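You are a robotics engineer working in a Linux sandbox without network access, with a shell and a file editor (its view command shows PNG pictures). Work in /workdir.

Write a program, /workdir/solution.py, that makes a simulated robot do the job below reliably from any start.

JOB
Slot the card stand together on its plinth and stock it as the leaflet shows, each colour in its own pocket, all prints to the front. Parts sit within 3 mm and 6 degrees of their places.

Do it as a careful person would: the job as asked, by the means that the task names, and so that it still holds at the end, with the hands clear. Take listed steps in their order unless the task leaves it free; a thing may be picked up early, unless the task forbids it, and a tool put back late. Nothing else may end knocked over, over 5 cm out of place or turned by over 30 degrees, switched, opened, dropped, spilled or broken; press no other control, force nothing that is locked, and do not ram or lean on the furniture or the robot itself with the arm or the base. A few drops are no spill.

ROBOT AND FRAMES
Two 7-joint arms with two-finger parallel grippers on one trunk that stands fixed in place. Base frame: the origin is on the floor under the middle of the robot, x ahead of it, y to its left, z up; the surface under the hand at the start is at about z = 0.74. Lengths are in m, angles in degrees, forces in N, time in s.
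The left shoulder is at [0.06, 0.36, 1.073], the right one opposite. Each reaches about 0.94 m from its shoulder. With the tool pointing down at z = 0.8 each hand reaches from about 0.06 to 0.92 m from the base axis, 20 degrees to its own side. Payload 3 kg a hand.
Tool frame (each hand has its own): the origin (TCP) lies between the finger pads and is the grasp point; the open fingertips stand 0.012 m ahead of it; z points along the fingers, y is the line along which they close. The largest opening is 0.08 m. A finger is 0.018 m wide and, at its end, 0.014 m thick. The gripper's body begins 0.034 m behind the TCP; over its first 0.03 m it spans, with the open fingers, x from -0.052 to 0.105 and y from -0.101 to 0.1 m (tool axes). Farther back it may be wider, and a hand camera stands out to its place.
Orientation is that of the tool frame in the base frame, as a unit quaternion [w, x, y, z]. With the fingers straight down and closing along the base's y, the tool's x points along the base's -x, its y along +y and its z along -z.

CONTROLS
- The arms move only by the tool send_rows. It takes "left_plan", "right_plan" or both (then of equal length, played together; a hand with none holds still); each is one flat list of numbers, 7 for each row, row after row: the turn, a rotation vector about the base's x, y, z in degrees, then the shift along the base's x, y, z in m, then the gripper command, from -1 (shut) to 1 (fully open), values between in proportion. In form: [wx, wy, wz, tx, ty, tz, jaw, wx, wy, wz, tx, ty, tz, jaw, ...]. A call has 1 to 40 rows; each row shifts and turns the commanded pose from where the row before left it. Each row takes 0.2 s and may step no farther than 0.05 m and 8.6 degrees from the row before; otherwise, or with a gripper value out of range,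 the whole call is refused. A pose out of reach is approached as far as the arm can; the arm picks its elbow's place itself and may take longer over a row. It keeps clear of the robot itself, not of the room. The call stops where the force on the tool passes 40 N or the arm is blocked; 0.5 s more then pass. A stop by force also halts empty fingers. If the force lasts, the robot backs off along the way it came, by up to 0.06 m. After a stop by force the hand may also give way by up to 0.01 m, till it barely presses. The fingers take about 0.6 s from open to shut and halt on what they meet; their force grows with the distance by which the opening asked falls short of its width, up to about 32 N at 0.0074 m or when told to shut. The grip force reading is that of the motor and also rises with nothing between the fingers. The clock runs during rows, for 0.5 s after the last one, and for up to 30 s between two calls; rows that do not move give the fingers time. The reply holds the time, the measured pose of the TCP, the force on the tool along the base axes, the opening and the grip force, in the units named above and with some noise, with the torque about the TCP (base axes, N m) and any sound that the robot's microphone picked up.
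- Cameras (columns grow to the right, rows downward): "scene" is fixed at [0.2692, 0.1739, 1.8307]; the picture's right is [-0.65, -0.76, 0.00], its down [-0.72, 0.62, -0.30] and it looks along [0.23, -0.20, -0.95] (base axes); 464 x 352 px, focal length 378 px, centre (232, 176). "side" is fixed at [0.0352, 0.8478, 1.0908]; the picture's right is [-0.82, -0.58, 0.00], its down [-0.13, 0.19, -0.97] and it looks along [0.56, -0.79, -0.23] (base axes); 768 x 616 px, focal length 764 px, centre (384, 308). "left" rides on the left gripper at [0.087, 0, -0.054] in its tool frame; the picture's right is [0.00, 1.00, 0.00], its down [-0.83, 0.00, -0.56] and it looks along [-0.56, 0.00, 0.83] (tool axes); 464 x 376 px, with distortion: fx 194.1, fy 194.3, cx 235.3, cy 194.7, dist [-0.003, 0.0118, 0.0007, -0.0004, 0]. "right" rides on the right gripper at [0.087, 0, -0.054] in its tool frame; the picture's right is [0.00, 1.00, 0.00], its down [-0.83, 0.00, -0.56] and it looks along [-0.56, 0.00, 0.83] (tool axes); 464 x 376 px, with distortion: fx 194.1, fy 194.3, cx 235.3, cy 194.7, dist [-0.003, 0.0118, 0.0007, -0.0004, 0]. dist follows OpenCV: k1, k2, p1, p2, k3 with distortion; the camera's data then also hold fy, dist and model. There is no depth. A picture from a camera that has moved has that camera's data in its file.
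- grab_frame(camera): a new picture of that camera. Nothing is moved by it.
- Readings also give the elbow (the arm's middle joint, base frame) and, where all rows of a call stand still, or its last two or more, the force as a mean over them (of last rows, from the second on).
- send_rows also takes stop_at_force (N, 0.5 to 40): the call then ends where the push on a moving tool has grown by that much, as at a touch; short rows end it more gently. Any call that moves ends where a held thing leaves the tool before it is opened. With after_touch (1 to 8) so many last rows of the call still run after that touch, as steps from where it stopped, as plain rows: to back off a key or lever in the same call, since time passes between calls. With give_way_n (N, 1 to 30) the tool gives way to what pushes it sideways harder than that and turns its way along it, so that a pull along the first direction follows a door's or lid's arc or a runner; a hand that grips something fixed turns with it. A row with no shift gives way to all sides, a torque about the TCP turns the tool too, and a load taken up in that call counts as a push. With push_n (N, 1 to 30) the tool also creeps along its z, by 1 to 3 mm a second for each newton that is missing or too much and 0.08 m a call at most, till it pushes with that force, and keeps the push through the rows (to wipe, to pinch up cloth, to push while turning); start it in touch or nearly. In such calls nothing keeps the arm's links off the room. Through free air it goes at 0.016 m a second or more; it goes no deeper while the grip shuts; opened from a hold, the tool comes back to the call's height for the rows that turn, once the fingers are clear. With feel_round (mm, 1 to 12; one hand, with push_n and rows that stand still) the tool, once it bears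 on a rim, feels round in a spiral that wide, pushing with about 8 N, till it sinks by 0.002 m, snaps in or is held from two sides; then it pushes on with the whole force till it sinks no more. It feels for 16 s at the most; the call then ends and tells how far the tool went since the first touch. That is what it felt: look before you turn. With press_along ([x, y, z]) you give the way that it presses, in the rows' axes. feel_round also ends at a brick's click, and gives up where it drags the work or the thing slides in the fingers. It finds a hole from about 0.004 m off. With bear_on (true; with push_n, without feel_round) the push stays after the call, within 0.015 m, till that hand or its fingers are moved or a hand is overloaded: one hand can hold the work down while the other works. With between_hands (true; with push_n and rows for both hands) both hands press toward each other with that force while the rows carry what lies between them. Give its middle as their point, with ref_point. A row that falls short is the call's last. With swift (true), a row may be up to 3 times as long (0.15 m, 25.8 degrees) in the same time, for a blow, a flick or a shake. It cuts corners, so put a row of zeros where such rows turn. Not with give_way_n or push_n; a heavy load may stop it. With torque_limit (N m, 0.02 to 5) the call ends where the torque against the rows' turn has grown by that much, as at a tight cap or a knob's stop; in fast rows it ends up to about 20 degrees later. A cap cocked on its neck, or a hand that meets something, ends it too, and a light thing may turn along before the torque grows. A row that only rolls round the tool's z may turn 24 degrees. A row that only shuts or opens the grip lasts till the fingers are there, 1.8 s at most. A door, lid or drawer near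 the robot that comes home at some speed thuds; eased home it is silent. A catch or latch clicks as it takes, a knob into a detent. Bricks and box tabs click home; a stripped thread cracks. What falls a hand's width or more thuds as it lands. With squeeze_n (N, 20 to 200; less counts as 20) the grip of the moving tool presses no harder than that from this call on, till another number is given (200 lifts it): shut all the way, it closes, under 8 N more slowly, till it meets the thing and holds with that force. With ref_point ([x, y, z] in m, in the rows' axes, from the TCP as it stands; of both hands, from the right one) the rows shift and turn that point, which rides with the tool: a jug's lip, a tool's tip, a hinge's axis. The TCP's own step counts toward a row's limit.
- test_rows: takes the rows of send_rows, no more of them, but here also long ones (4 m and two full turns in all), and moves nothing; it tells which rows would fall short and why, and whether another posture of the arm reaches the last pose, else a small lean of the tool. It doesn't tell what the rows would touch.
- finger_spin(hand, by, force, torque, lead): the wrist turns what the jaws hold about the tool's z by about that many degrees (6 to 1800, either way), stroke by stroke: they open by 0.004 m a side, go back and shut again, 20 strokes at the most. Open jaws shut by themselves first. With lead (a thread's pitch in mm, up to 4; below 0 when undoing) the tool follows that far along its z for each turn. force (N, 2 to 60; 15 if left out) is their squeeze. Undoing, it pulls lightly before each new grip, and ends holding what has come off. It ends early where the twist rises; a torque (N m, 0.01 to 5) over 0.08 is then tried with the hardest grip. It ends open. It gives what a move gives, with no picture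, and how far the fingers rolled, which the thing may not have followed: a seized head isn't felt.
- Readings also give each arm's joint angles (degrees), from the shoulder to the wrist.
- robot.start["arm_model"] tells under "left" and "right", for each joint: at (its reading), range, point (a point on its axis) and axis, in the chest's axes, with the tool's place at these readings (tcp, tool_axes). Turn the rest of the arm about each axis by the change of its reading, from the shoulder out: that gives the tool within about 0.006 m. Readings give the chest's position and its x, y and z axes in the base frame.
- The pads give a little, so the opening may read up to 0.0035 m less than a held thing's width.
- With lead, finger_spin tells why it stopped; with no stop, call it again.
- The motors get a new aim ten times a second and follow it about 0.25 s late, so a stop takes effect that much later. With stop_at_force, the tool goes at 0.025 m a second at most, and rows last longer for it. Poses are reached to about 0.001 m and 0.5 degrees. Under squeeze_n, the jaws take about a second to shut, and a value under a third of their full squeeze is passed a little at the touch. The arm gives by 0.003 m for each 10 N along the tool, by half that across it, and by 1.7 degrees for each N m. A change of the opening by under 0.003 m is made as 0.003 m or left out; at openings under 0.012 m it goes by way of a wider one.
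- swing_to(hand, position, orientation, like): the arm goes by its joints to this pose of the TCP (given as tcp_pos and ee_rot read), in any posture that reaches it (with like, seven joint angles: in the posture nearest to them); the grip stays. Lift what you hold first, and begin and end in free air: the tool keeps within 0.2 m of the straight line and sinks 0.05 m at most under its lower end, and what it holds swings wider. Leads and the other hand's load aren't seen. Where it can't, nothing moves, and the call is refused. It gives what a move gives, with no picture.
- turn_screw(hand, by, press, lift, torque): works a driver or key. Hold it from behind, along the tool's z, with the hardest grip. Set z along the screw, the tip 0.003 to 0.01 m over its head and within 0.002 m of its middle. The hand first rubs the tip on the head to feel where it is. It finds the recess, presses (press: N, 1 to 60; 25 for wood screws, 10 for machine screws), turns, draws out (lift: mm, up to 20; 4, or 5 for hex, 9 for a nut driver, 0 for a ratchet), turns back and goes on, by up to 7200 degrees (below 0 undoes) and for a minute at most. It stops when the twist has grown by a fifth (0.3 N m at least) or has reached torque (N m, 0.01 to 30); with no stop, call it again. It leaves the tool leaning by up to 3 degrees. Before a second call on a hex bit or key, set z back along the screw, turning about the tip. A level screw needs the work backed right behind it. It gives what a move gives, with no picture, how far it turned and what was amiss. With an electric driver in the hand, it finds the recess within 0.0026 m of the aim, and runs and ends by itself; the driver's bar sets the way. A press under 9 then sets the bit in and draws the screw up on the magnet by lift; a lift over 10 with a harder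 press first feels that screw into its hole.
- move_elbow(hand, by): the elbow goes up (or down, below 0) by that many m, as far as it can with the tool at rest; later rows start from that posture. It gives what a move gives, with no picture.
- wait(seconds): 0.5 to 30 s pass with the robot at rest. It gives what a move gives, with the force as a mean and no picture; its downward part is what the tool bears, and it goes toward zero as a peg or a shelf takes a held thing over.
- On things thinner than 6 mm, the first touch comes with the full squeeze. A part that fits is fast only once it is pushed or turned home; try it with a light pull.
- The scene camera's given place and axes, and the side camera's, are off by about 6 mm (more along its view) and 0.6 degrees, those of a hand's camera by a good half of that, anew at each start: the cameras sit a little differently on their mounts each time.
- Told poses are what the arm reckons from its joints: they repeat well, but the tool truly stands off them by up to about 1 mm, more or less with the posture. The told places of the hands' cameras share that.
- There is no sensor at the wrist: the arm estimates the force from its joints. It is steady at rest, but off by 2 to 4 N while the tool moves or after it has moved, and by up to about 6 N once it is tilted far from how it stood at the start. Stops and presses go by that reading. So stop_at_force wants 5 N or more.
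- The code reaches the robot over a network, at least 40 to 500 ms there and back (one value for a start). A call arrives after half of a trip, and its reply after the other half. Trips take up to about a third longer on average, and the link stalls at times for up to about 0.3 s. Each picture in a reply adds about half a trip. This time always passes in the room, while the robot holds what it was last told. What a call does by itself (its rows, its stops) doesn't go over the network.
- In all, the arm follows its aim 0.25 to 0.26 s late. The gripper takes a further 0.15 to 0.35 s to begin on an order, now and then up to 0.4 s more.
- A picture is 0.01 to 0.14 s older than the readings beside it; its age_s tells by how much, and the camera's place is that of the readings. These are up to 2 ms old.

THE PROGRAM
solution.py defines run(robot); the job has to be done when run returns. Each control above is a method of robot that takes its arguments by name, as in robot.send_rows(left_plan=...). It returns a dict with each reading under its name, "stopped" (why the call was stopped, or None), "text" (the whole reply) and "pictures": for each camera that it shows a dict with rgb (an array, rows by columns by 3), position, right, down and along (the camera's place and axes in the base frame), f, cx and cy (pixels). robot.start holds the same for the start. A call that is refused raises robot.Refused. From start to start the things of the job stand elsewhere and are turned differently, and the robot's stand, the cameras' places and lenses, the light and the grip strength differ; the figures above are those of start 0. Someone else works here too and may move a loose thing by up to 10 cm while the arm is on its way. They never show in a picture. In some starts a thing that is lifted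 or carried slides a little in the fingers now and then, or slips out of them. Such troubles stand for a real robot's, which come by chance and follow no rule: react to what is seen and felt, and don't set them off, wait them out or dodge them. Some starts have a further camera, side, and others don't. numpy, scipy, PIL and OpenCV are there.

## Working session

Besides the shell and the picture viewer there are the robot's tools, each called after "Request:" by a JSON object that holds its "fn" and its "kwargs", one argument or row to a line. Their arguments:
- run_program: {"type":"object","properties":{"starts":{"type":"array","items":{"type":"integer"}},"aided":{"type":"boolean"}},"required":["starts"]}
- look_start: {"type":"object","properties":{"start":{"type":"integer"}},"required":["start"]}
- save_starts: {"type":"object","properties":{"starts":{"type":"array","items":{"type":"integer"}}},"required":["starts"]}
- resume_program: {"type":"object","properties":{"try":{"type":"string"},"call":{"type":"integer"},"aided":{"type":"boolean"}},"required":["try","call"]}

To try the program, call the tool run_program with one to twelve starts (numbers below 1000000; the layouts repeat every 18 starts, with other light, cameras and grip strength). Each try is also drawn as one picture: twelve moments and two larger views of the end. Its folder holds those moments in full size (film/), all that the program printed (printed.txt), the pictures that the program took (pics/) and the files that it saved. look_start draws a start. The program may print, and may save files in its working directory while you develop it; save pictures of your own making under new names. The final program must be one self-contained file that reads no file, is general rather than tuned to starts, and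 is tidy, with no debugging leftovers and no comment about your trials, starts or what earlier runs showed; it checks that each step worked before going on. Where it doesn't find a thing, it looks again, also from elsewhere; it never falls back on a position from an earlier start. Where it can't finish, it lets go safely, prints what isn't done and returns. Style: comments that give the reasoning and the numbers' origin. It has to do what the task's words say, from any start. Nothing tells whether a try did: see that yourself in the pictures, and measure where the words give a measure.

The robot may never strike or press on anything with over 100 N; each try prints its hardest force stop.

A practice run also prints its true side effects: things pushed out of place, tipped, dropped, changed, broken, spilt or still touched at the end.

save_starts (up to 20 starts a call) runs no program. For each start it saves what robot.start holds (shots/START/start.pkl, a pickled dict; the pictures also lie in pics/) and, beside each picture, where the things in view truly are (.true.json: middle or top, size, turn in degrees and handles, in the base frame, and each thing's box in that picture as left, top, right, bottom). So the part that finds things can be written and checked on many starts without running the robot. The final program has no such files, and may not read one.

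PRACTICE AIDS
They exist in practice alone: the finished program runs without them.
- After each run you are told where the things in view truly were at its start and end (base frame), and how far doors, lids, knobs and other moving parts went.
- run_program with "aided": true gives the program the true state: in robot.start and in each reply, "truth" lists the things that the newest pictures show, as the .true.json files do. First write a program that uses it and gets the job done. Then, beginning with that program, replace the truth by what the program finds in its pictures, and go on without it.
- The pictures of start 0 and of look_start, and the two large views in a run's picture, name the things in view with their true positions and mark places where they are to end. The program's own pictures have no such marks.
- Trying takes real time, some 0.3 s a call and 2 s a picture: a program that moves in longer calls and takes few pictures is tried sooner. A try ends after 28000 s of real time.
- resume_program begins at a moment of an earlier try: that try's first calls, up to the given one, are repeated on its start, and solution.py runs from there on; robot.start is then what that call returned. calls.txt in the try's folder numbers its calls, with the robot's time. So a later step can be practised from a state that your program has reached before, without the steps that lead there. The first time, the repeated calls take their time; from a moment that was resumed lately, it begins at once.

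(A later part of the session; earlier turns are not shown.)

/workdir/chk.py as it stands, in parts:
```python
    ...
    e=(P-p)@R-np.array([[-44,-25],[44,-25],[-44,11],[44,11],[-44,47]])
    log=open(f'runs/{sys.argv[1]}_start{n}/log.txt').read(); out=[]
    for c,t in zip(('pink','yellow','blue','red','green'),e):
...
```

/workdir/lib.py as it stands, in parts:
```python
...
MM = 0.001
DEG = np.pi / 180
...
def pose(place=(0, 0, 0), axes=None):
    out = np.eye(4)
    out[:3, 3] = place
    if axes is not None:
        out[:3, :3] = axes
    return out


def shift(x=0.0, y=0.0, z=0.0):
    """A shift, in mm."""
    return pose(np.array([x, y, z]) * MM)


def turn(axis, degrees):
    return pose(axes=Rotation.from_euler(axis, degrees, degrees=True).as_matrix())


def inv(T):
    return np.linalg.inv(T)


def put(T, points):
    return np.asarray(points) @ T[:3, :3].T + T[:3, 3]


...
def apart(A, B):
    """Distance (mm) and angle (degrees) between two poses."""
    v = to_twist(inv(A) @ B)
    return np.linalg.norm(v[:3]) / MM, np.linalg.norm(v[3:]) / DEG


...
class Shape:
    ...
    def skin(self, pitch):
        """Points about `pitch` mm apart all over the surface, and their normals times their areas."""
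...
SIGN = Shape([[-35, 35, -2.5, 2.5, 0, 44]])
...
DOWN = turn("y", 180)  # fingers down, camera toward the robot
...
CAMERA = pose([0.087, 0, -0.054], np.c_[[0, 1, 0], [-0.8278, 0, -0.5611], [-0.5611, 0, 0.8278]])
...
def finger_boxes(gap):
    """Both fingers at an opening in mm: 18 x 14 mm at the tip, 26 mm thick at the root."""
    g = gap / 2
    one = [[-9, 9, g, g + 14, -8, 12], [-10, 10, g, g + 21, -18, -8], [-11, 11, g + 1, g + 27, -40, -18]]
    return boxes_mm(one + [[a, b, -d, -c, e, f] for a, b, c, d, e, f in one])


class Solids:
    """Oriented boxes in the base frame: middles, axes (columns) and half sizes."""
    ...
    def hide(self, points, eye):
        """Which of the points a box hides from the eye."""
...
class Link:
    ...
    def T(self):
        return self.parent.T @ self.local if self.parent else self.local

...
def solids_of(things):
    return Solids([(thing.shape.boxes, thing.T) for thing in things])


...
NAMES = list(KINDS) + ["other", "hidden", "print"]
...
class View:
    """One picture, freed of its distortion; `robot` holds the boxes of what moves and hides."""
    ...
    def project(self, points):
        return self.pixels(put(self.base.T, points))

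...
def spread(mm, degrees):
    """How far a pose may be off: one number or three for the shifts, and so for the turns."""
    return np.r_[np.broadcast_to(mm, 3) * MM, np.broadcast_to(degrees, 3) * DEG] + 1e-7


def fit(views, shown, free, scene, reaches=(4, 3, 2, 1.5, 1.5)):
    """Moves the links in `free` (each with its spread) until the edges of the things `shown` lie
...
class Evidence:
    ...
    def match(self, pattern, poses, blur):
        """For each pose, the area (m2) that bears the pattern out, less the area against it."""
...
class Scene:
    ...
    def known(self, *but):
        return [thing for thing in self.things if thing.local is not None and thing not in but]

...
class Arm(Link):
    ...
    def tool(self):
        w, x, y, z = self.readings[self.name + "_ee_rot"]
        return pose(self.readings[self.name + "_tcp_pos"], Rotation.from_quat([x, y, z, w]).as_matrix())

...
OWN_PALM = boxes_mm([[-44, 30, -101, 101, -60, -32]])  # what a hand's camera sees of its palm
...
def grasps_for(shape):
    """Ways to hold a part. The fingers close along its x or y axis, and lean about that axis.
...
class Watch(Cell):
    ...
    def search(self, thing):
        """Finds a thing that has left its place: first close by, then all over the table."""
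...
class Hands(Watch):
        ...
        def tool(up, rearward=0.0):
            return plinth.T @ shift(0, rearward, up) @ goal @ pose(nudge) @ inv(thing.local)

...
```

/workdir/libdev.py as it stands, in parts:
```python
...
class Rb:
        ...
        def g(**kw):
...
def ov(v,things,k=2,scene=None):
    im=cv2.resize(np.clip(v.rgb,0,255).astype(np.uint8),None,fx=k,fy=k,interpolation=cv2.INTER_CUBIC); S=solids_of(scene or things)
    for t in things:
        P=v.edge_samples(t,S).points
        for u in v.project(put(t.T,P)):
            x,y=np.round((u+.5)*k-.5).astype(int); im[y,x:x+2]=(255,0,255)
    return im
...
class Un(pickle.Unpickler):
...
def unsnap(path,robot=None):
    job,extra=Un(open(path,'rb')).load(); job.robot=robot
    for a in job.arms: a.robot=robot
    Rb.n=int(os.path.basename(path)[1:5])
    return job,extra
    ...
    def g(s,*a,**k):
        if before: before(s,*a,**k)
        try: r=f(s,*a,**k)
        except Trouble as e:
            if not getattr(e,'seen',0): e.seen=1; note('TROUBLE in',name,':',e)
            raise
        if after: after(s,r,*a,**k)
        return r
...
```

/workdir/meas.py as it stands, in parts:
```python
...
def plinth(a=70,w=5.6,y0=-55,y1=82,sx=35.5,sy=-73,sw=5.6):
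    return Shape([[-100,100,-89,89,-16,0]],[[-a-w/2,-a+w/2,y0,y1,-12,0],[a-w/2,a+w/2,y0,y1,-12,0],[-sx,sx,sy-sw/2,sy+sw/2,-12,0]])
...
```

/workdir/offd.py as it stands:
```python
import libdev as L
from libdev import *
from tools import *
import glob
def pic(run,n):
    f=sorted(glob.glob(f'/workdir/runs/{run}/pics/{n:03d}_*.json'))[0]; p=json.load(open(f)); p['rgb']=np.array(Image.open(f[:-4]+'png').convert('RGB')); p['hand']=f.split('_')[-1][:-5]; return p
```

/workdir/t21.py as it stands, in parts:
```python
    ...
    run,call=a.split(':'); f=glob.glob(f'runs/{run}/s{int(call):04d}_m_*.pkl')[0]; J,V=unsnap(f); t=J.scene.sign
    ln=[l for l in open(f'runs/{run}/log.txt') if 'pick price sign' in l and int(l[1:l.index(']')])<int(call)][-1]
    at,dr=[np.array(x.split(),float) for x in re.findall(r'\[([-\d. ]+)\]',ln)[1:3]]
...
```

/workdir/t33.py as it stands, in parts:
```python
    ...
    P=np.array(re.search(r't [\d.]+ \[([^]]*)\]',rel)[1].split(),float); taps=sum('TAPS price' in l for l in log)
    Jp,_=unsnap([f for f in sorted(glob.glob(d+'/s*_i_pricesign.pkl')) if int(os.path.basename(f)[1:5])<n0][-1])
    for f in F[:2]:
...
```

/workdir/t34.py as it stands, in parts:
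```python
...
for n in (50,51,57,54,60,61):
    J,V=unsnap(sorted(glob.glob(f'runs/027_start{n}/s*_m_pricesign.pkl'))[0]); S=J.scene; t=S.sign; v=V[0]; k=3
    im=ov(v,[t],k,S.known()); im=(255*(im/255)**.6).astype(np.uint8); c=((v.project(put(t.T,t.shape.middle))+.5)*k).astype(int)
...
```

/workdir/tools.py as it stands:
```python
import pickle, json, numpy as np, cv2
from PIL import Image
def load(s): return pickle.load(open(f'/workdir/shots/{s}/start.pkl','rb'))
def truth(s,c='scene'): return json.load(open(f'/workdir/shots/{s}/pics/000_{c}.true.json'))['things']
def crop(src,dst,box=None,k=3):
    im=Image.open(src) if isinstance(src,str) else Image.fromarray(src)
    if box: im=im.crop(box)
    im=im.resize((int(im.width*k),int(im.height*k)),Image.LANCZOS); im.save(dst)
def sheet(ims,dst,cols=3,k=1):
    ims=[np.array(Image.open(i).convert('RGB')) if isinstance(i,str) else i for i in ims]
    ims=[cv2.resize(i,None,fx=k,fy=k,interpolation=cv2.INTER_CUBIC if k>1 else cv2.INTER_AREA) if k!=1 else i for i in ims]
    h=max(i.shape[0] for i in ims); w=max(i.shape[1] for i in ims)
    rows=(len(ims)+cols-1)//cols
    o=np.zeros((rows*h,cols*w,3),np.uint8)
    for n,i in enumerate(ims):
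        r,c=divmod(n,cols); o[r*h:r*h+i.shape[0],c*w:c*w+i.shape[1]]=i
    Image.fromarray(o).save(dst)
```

```bash
cd /workdir && cat > t35.py <<'E'
from offd import *
import glob,re
L.note=lambda *a:None
def samp(S,t,V):
    P,N=t.shape.skin(5); out=[]
    for v in V:
        Q=put(t.T,P+np.sign(N)*.3*MM); face=((N@t.T[:3,:3].T)*(v.eye-Q)).sum(1)/np.linalg.norm(N,axis=1)/np.linalg.norm(v.eye-Q,axis=1); at=v.project(Q).round().astype(int)
        ok=(face>.15)&(at>=0).all(1)&(at<v.size).all(1)&~solids_of(S.known(t)).hide(Q,v.eye)&~v.robot.hide(Q,v.eye)
        out+=[(v.kinds[y,x],(v.rgb[y,x]/255/np.median(v.mount.casts,0)).max()) for x,y in at[ok]]
    o=np.array(out).reshape(-1,2); c=np.bincount(o[:,0].astype(int),minlength=len(NAMES))/max(len(o),1)
    return len(o),{NAMES[i]:round(float(c[i]),2) for i in np.argsort(-c)[:2]},np.percentile(o[:,1],[30,70]).round(2) if len(o) else 0
for d in sorted(glob.glob('runs/02[37]_*')):
    F=sorted(glob.glob(d+'/s*_m_pricesign.pkl'))
    if len(F)<3: continue
    J,V=unsnap(F[-1]); J2,V2=unsnap(sorted(glob.glob(d+'/s*_i_pricesign.pkl'))[0]); print(d[-2:],*samp(J.scene,J.scene.sign,V),'| rack',*samp(J2.scene,J2.scene.sign,V2))
E
python t35.py 2>&1 | tr -d "'{}" | tail -22; cat t28.py | head -20
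```

```text
36 37 white: 0.81, dark: 0.19 [0.36 0.38] | rack 150 dark: 0.71, brown: 0.18 [0.2  0.27]
38 247 dark: 0.9, white: 0.05 [0.11 0.17] | rack 150 dark: 0.61, brown: 0.2 [0.18 0.28]
40 37 dark: 0.59, white: 0.41 [0.31 0.36] | rack 150 dark: 0.54, brown: 0.28 [0.18 0.32]
44 73 dark: 0.92, wood: 0.08 [0.04 0.09] | rack 150 dark: 0.83, brown: 0.13 [0.13 0.15]
45 225 dark: 0.89, white: 0.11 [0.12 0.19] | rack 150 dark: 0.75, brown: 0.16 [0.13 0.16]
46 142 dark: 0.93, white: 0.06 [0.12 0.2 ] | rack 150 dark: 0.79, brown: 0.11 [0.11 0.13]
48 247 dark: 0.96, brown: 0.02 [0.06 0.12] | rack 159 dark: 0.61, brown: 0.25 [0.19 0.29]
49 37 white: 0.57, dark: 0.35 [0.33 0.48] | rack 150 dark: 0.64, white: 0.21 [0.18 0.3 ]
50 127 dark: 0.89, white: 0.1 [0.16 0.19] | rack 150 dark: 0.75, brown: 0.15 [0.23 0.26]
51 247 dark: 0.85, white: 0.15 [0.14 0.22] | rack 150 dark: 0.59, white: 0.21 [0.19 0.29]
52 37 dark: 0.38, wood: 0.27 [0.26 0.66] | rack 150 dark: 0.78, brown: 0.12 [0.15 0.23]
54 142 dark: 0.87, white: 0.11 [0.09 0.24] | rack 150 dark: 0.64, brown: 0.21 [0.17 0.27]
55 174 dark: 0.68, white: 0.11 [0.26 0.27] | rack 300 dark: 0.73, brown: 0.17 [0.14 0.22]
56 136 dark: 0.87, white: 0.11 [0.15 0.22] | rack 150 dark: 0.53, white: 0.29 [0.23 0.37]
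57 247 dark: 0.82, white: 0.09 [0.12 0.21] | rack 150 dark: 0.84, brown: 0.13 [0.15 0.17]
58 97 dark: 0.98, brown: 0.01 [0.07 0.27] | rack 150 dark: 0.62, brown: 0.26 [0.16 0.28]
59 37 dark: 0.92, white: 0.08 [0.28 0.3 ] | rack 150 dark: 0.87, brown: 0.13 [0.12 0.14]
60 142 dark: 0.96, wood: 0.03 [0.06 0.21] | rack 150 dark: 0.83, brown: 0.13 [0.11 0.13]
61 111 dark: 0.86, teal: 0.14 [0.06 0.2 ] | rack 159 dark: 0.65, brown: 0.28 [0.13 0.21]
from offd import *
import sys,time
N=L.note; L.note=lambda *a:None
fs=sorted(glob.glob('runs/024_start6/s*_about.pkl')); ims=[]
for i,f in enumerate(fs):
    J,V=unsnap(f); S=J.scene; t=(S.sign,S.boards[0],S.cheeks[1],S.boards[1])[i//2]; place=put(t.last,t.shape.middle); t0=time.time()
    r=S.find_loose(t,V,place[:2,None]+[-.16,.16],(0.02,0.06,0.1,0.15))
    print(t.name,r,(put(t.T,t.shape.middle)*1e3,t.T[2,:3]) if r else '',round(time.time()-t0))
    if i%2: ims.append(ov(V[0],[t],1,S.known()) if r else V[0].rgb.clip(0,255).astype(np.uint8))
cv2.imwrite('v/a.png',np.vstack([np.hstack(ims[:2]),np.hstack(ims[2:])])[...,::-1])
```

```bash
cd /workdir && cat > t33.py <<'E'
from offd import *
import glob,re
L.note=lambda *a:None
def foot(J,t): return put(inv(J.scene.plinth.T)@t.T,[0,0,0])/MM-[0,-74,-11]
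PL=[((.4,2.5,.03),(.05,.25,.25)),((.4,1.5,.8),(.7,.25,.25)),((.4,1.5,.3),(.7,.25,.25)),((.4,.7,.5),(.3,.25,.25)),((.4,1.5,.5),(2,.25,.25))]
for d in sorted(glob.glob('runs/02[237]_*')):
    F=sorted(glob.glob(d+'/s*_m_pricesign.pkl'))
    if len(F)<3 or int(d[-2:]) not in (38,40,45,50,51,56,57,58,59,60,61,31,34,20,52,54,55): continue
    log=open(d+'/log.txt').read().split('\n'); n0=int(os.path.basename(F[0])[1:5]); out=[]; num=lambda l:int(l[1:l.index(']')])
    rel=next(l for l in log if re.match(r'\[(\d+)\] +send',l) and num(l)>n0 and float(re.search(r'gap ([\d.]+)',l)[1])>75)
    P=np.array(re.search(r't [\d.]+ \[([^]]*)\]',rel)[1].split(),float)
    pk=[l for l in log if 'pick price' in l and num(l)<n0][-1]; at,dr=[np.array(re.search(k+r' \[([^]]*)\]',pk)[1].split(),float) for k in('at','dir')]
    for f in F[1:2]:
        J,V=unsnap(f); S=J.scene; t=S.sign; arm=t.parent
        G=min((g for g in grasps_for(SIGN) if np.allclose(g.T[:3,3]/MM,at) and np.allclose(g.T[:3,2],dr,atol=.02)),key=lambda g:apart(g.T,inv(t.local))[1]); nom=inv(G.T); move=(P*MM-arm.tool[:3,3])@S.plinth.T[:3,:3]/MM
        t.local=nom; e=foot(J,t)+move; r='z %4.1f nom %4.1f |'%(e[2],e[1])
        for pl in PL:
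            t.local=nom; s=fit(V,[t],{t:spread(*pl)},S.known())[t]; r+=' %4.1f,%4.1f/%.2f'%(*(foot(J,t)+move)[1:],s[0])
    print(d[-2:],'front' if put(inv(t.T),V[0].eye)[1]<-.07 else 'top  ',r)
E
python t33.py 2>&1 | tail -32 | sort -k2
```

```text
45 front z  0.1 nom -0.9 | -0.1, 0.2/1.00 -0.6, 0.4/0.99 -0.6, 0.4/0.99 -0.6, 0.4/0.99 -0.6, 0.4/0.99
20 front z  0.5 nom -2.4 | -0.6, 0.5/0.79 -0.7, 0.3/1.00 -0.7, 0.3/1.00 -1.2, 0.2/0.98 -0.6, 0.3/1.00
38 front z -0.0 nom -1.6 | -0.1,-0.0/0.93  0.3,-0.2/0.92  0.3,-0.2/0.92  0.1,-0.2/0.92  0.2,-0.2/0.92
50 front z -0.2 nom -1.6 |  0.1,-0.2/0.96 -0.3, 0.0/0.99 -0.3, 0.0/0.99 -0.4, 0.0/0.99 -0.4, 0.0/0.99
57 front z -0.4 nom  1.8 |  1.4,-0.3/0.59 -0.1, 0.8/0.72  0.3, 0.1/0.58  0.5, 0.2/0.80  0.0, 0.6/0.66
56 front z -0.6 nom -0.6 |  1.8,-0.6/0.63  0.3, 0.1/1.00  0.4, 0.1/0.99  0.3, 0.1/0.99  0.3, 0.1/1.00
51 front z -0.8 nom -0.3 |  2.1,-0.8/0.65  1.0,-0.2/0.93  1.0,-0.2/0.92  0.9,-0.2/0.93  0.9,-0.2/0.92
55 front z 10.2 nom -1.8 | -0.2,10.2/0.55 -1.8,11.0/0.98 -1.8,11.0/0.98 -1.8,11.0/0.98 -1.8,11.0/0.98
31 top   z  1.1 nom  1.4 |  0.8, 1.1/0.83  0.4,-0.0/0.83  0.7, 0.9/0.82  0.6, 0.6/0.82  0.6, 0.6/0.82
34 top   z  1.6 nom  1.5 |  1.0, 1.6/0.64  0.4,-0.3/0.88  0.9, 1.3/0.67  0.8, 0.9/0.71  0.8, 0.8/0.75
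59 top   z  1.8 nom  0.9 |  0.1, 1.8/0.63  0.3, 2.1/0.62  0.2, 1.9/0.62  0.3, 2.0/0.62  0.2, 1.9/0.62
61 top   z -0.1 nom  0.6 |  0.4,-0.1/0.58 -0.8,-0.9/0.80 -0.7,-0.3/0.79  0.2,-0.5/0.59 -0.9,-0.5/0.81
60 top   z -0.3 nom  1.5 |  1.0,-0.3/0.76  0.7,-1.7/0.73  0.9,-0.6/0.74  0.9,-1.1/0.75  0.8,-0.9/0.74
40 top   z -0.4 nom  0.3 |  0.1,-0.4/0.68 -0.4,-1.9/0.73 -0.1,-0.7/0.71 -0.2,-1.2/0.73 -0.3,-1.3/0.73
58 top   z -0.5 nom  0.3 | -0.3,-0.5/0.82 -0.7,-1.8/0.99 -0.4,-0.7/0.89 -0.4,-0.9/0.92 -0.5,-1.0/0.93
52 top   z 10.3 nom  3.1 |  2.2,10.3/0.69  2.0, 9.0/0.92  2.2,10.1/0.66  2.1, 9.9/0.64  2.1, 9.7/0.66
54 top   z 11.4 nom  2.2 |  1.8,11.4/0.72  1.3,10.2/0.72  1.6,11.2/0.72  1.5,10.9/0.73  1.4,10.9/0.74
```

```bash
cd /workdir && for d in runs/027*; do echo -n "${d: -2}: "; grep -E "RIVAL|TAPS|NOWATCHER" $d/log.txt | grep -v price | sed -E 's/ pack//; s/[][]/ /g' | awk '/RIVAL/{if($4~/^[1-4]$/){n=$3 $4;k=5}else{n=$3;k=4}; printf "%s@%s(%.0f,%.0f,%.0f;%.0f) ",n,$1,$k,$(k+1),$(k+2),$(k+4)} /TAPS/{printf "T%s%s:%s ",substr($3,1,1),$4,$5} /NOWATCH/{printf "NW "}'; echo; done
```

```text
50: Tb1:9.8 pink@482(3,-0,-6;-2) 
51: Tb4:9.9 red@566(-1,-0,-3;-1) 
52: Tb1:13.2 
53: Tb4:10.7 
54: 
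55: board1@170(0,0,-5;-0) Tb1:9.5 board3@262(-0,-0,-6;0) 
56: Tb4:9.9 red@522(0,-3,-1;0) red@541(-0,-3,-0;0) red@561(-4,-0,-0;-0) 
57: yellow@73(-1,3,5;0) yellow@395(0,-0,-8;0) pink@525(2,-0,-7;-1) 
58: green@457(-2,1,-4;-0) red@587(0,1,-2;-0) red@624(0,0,3;-1) 
59: Tb4:10.2 pink@477(1,3,-1;-0) 
60: Tc2:10.4 shelf2@356(-0,0,-5;0) 
61: board1@141(2,-0,-8;-4) Tb4:11.4 
```

```bash
cd /workdir && ls runs/026_start6/pics | tail -32 | head -14; cat offd.py | head -20; grep -E "^\[(20[0-9]|210)\]" runs/026_start6/log.txt | grep send | cut -c1-110 | head -5
```

```text
254_left.json
254_left.png
256_right.json
256_right.png
262_right.json
262_right.png
264_right.json
264_right.png
269_left.json
269_left.png
272_left.json
272_left.png
277_left.json
277_left.png
import libdev as L
from libdev import *
from tools import *
import glob
def pic(run,n):
    f=sorted(glob.glob(f'/workdir/runs/{run}/pics/{n:03d}_*.json'))[0]; p=json.load(open(f)); p['rgb']=np.array(Image.open(f[:-4]+'png').convert('RGB')); p['hand']=f.split('_')[-1][:-5]; return p
[200]    send_ l 15 {'stop_at_force': 6} t 364.7 [570.5 108.4 768.4] F [0.3, 0.5, 1.3] gap 59.8 stopped in row
[201]    send_ l 1  t 365.5 [570.5 108.3 768.4] F [0.3, 0.0, 0.8] gap 60.1 
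[203]    send_ l 1 {'squeeze_n': 200} t 367.1 [570.5 108.2 768.4] F [0.2, -0.5, 0.4] gap 25.6 
[204]    send_ l 4  t 368.6 [570.3 108.6 808.4] F [1.8, -0.3, -0.5] gap 25.6 
[205]    send_ l 4  t 370.0 [570.2 108.8 888.5] F [0.7, -0.2, -1.5] gap 25.6 
```

```bash
cd /workdir && ls runs/026_start6/pics | grep -E "^(19|20|21).*png" | tr '\n' ' '; cat > t36.py <<'E'
from offd import *
L.note=lambda *a:None
J,V=unsnap('runs/026_start6/s0197_i_board1.pkl'); S=J.scene; t=S.boards[0]; arm=J.left
ns=[int(f.split('/')[-1][:3]) for f in sorted(glob.glob('runs/026_start6/pics/*_left.png'))]
phi=30; p=2.4
n=np.array([np.cos(phi*DEG),0,np.sin(phi*DEG)]); tt=np.array([-n[2],0,n[0]]); K=np.array([72.9,0,0]); z1=(25.1*n[2]+p)/n[0]
a,b=K@n,np.array([98,0,z1])@n; c=(a+b)/2*n+(K@tt+p-9)*tt; print('c',c)
Gs=[turn('z',m)@shift(*c)@turn('y',-phi)@turn('x',s)@shift(z=10.5)@turn('z',90+f)@DOWN for m in (0,180) for s in (90,-90) for f in (0,180)]
T0=t.T; ims=[]
for k in [x for x in ns if 205<x<220][:4]:
    P=pic('026_start6',k); cam=pose(P['position'],Rotation.from_matrix(np.c_[P['right'],P['down'],P['along']]).as_matrix()); tool=cam@inv(CAMERA)
    v=View(P,arm.mount,Solids([(np.r_[OWN_PALM,finger_boxes(26)+np.array([-2,2])*MM],tool)]))
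    if not ims: G=min(Gs,key=lambda g:np.hypot(*apart(T0@g,tool))); m=turn('z',180*(G[0,3]<0)); print(k,apart(T0@G,tool),G[:3,:3].round(2)); ims.append(ov(v,[t],1)); continue
    best=[]
    for d in range(-25,26,5):
        piv=m@shift(80,0,0); t.local=tool@inv(G)@piv@turn('y',d)@inv(piv); s=fit([v],[t],{t:spread((4,.5,4),(2,6,2))},[t],(10,8,6,4,3,2,1.5))[t]; best.append((s[0]*s[1],s,t.local))
    _,s,t.local=max(best,key=lambda x:x[0]); H=inv(m)@inv(t.T)@tool; print(k,s,H[:3,3]*1e3,H[:3,1].round(3),H[:3,2].round(3),np.degrees(np.arctan(H[2,1]/H[0,1]))); ims.append(ov(v,[t],1))
cv2.imwrite('v/a.png',np.hstack(ims)[...,::-1])
E
python t36.py
```

```text
201_left.png 203_left.png 205_left.png 210_left.png 214_left.png 216_left.png 219_left.png c [89.35  0.    1.88]
210 (np.float64(146.82892907304398), np.float64(87.9638888168339)) [[ 0.5   0.87 -0.  ]
 [ 0.   -0.    1.  ]
 [ 0.87 -0.5  -0.  ]]
214 (np.float64(0.3333333333333333), np.float64(156.0)) [88.8  12.02  5.31] [-0.87 -0.03 -0.49] [ 0.01 -1.    0.04] 29.594506863181362
216 (np.float64(0.3798449612403101), np.float64(129.0)) [80.09 12.69  9.47] [-0.7  -0.04 -0.71] [ 0.02 -1.    0.03] 45.58308351126392
219 (np.float64(0.4), np.float64(125.0)) [80.95 12.08  8.81] [-0.7  -0.04 -0.71] [ 0.02 -1.    0.04] 45.32337112733862
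```

```bash
cd /workdir && python -c "
import cv2
im=cv2.imread('v/a.png'); cv2.imwrite('v/a.png',cv2.resize(im,None,fx=.75,fy=.75,interpolation=cv2.INTER_AREA))"; sed -n '200,220p' runs/026_start6/calls.txt | cut -c1-80 | grep grab
```

```text
202 365.6 s grab_frame
206 370.1 s grab_frame
208 372.0 s grab_frame
210 392.9 s grab_frame
218 404.3 s grab_frame
220 408.4 s grab_frame
```

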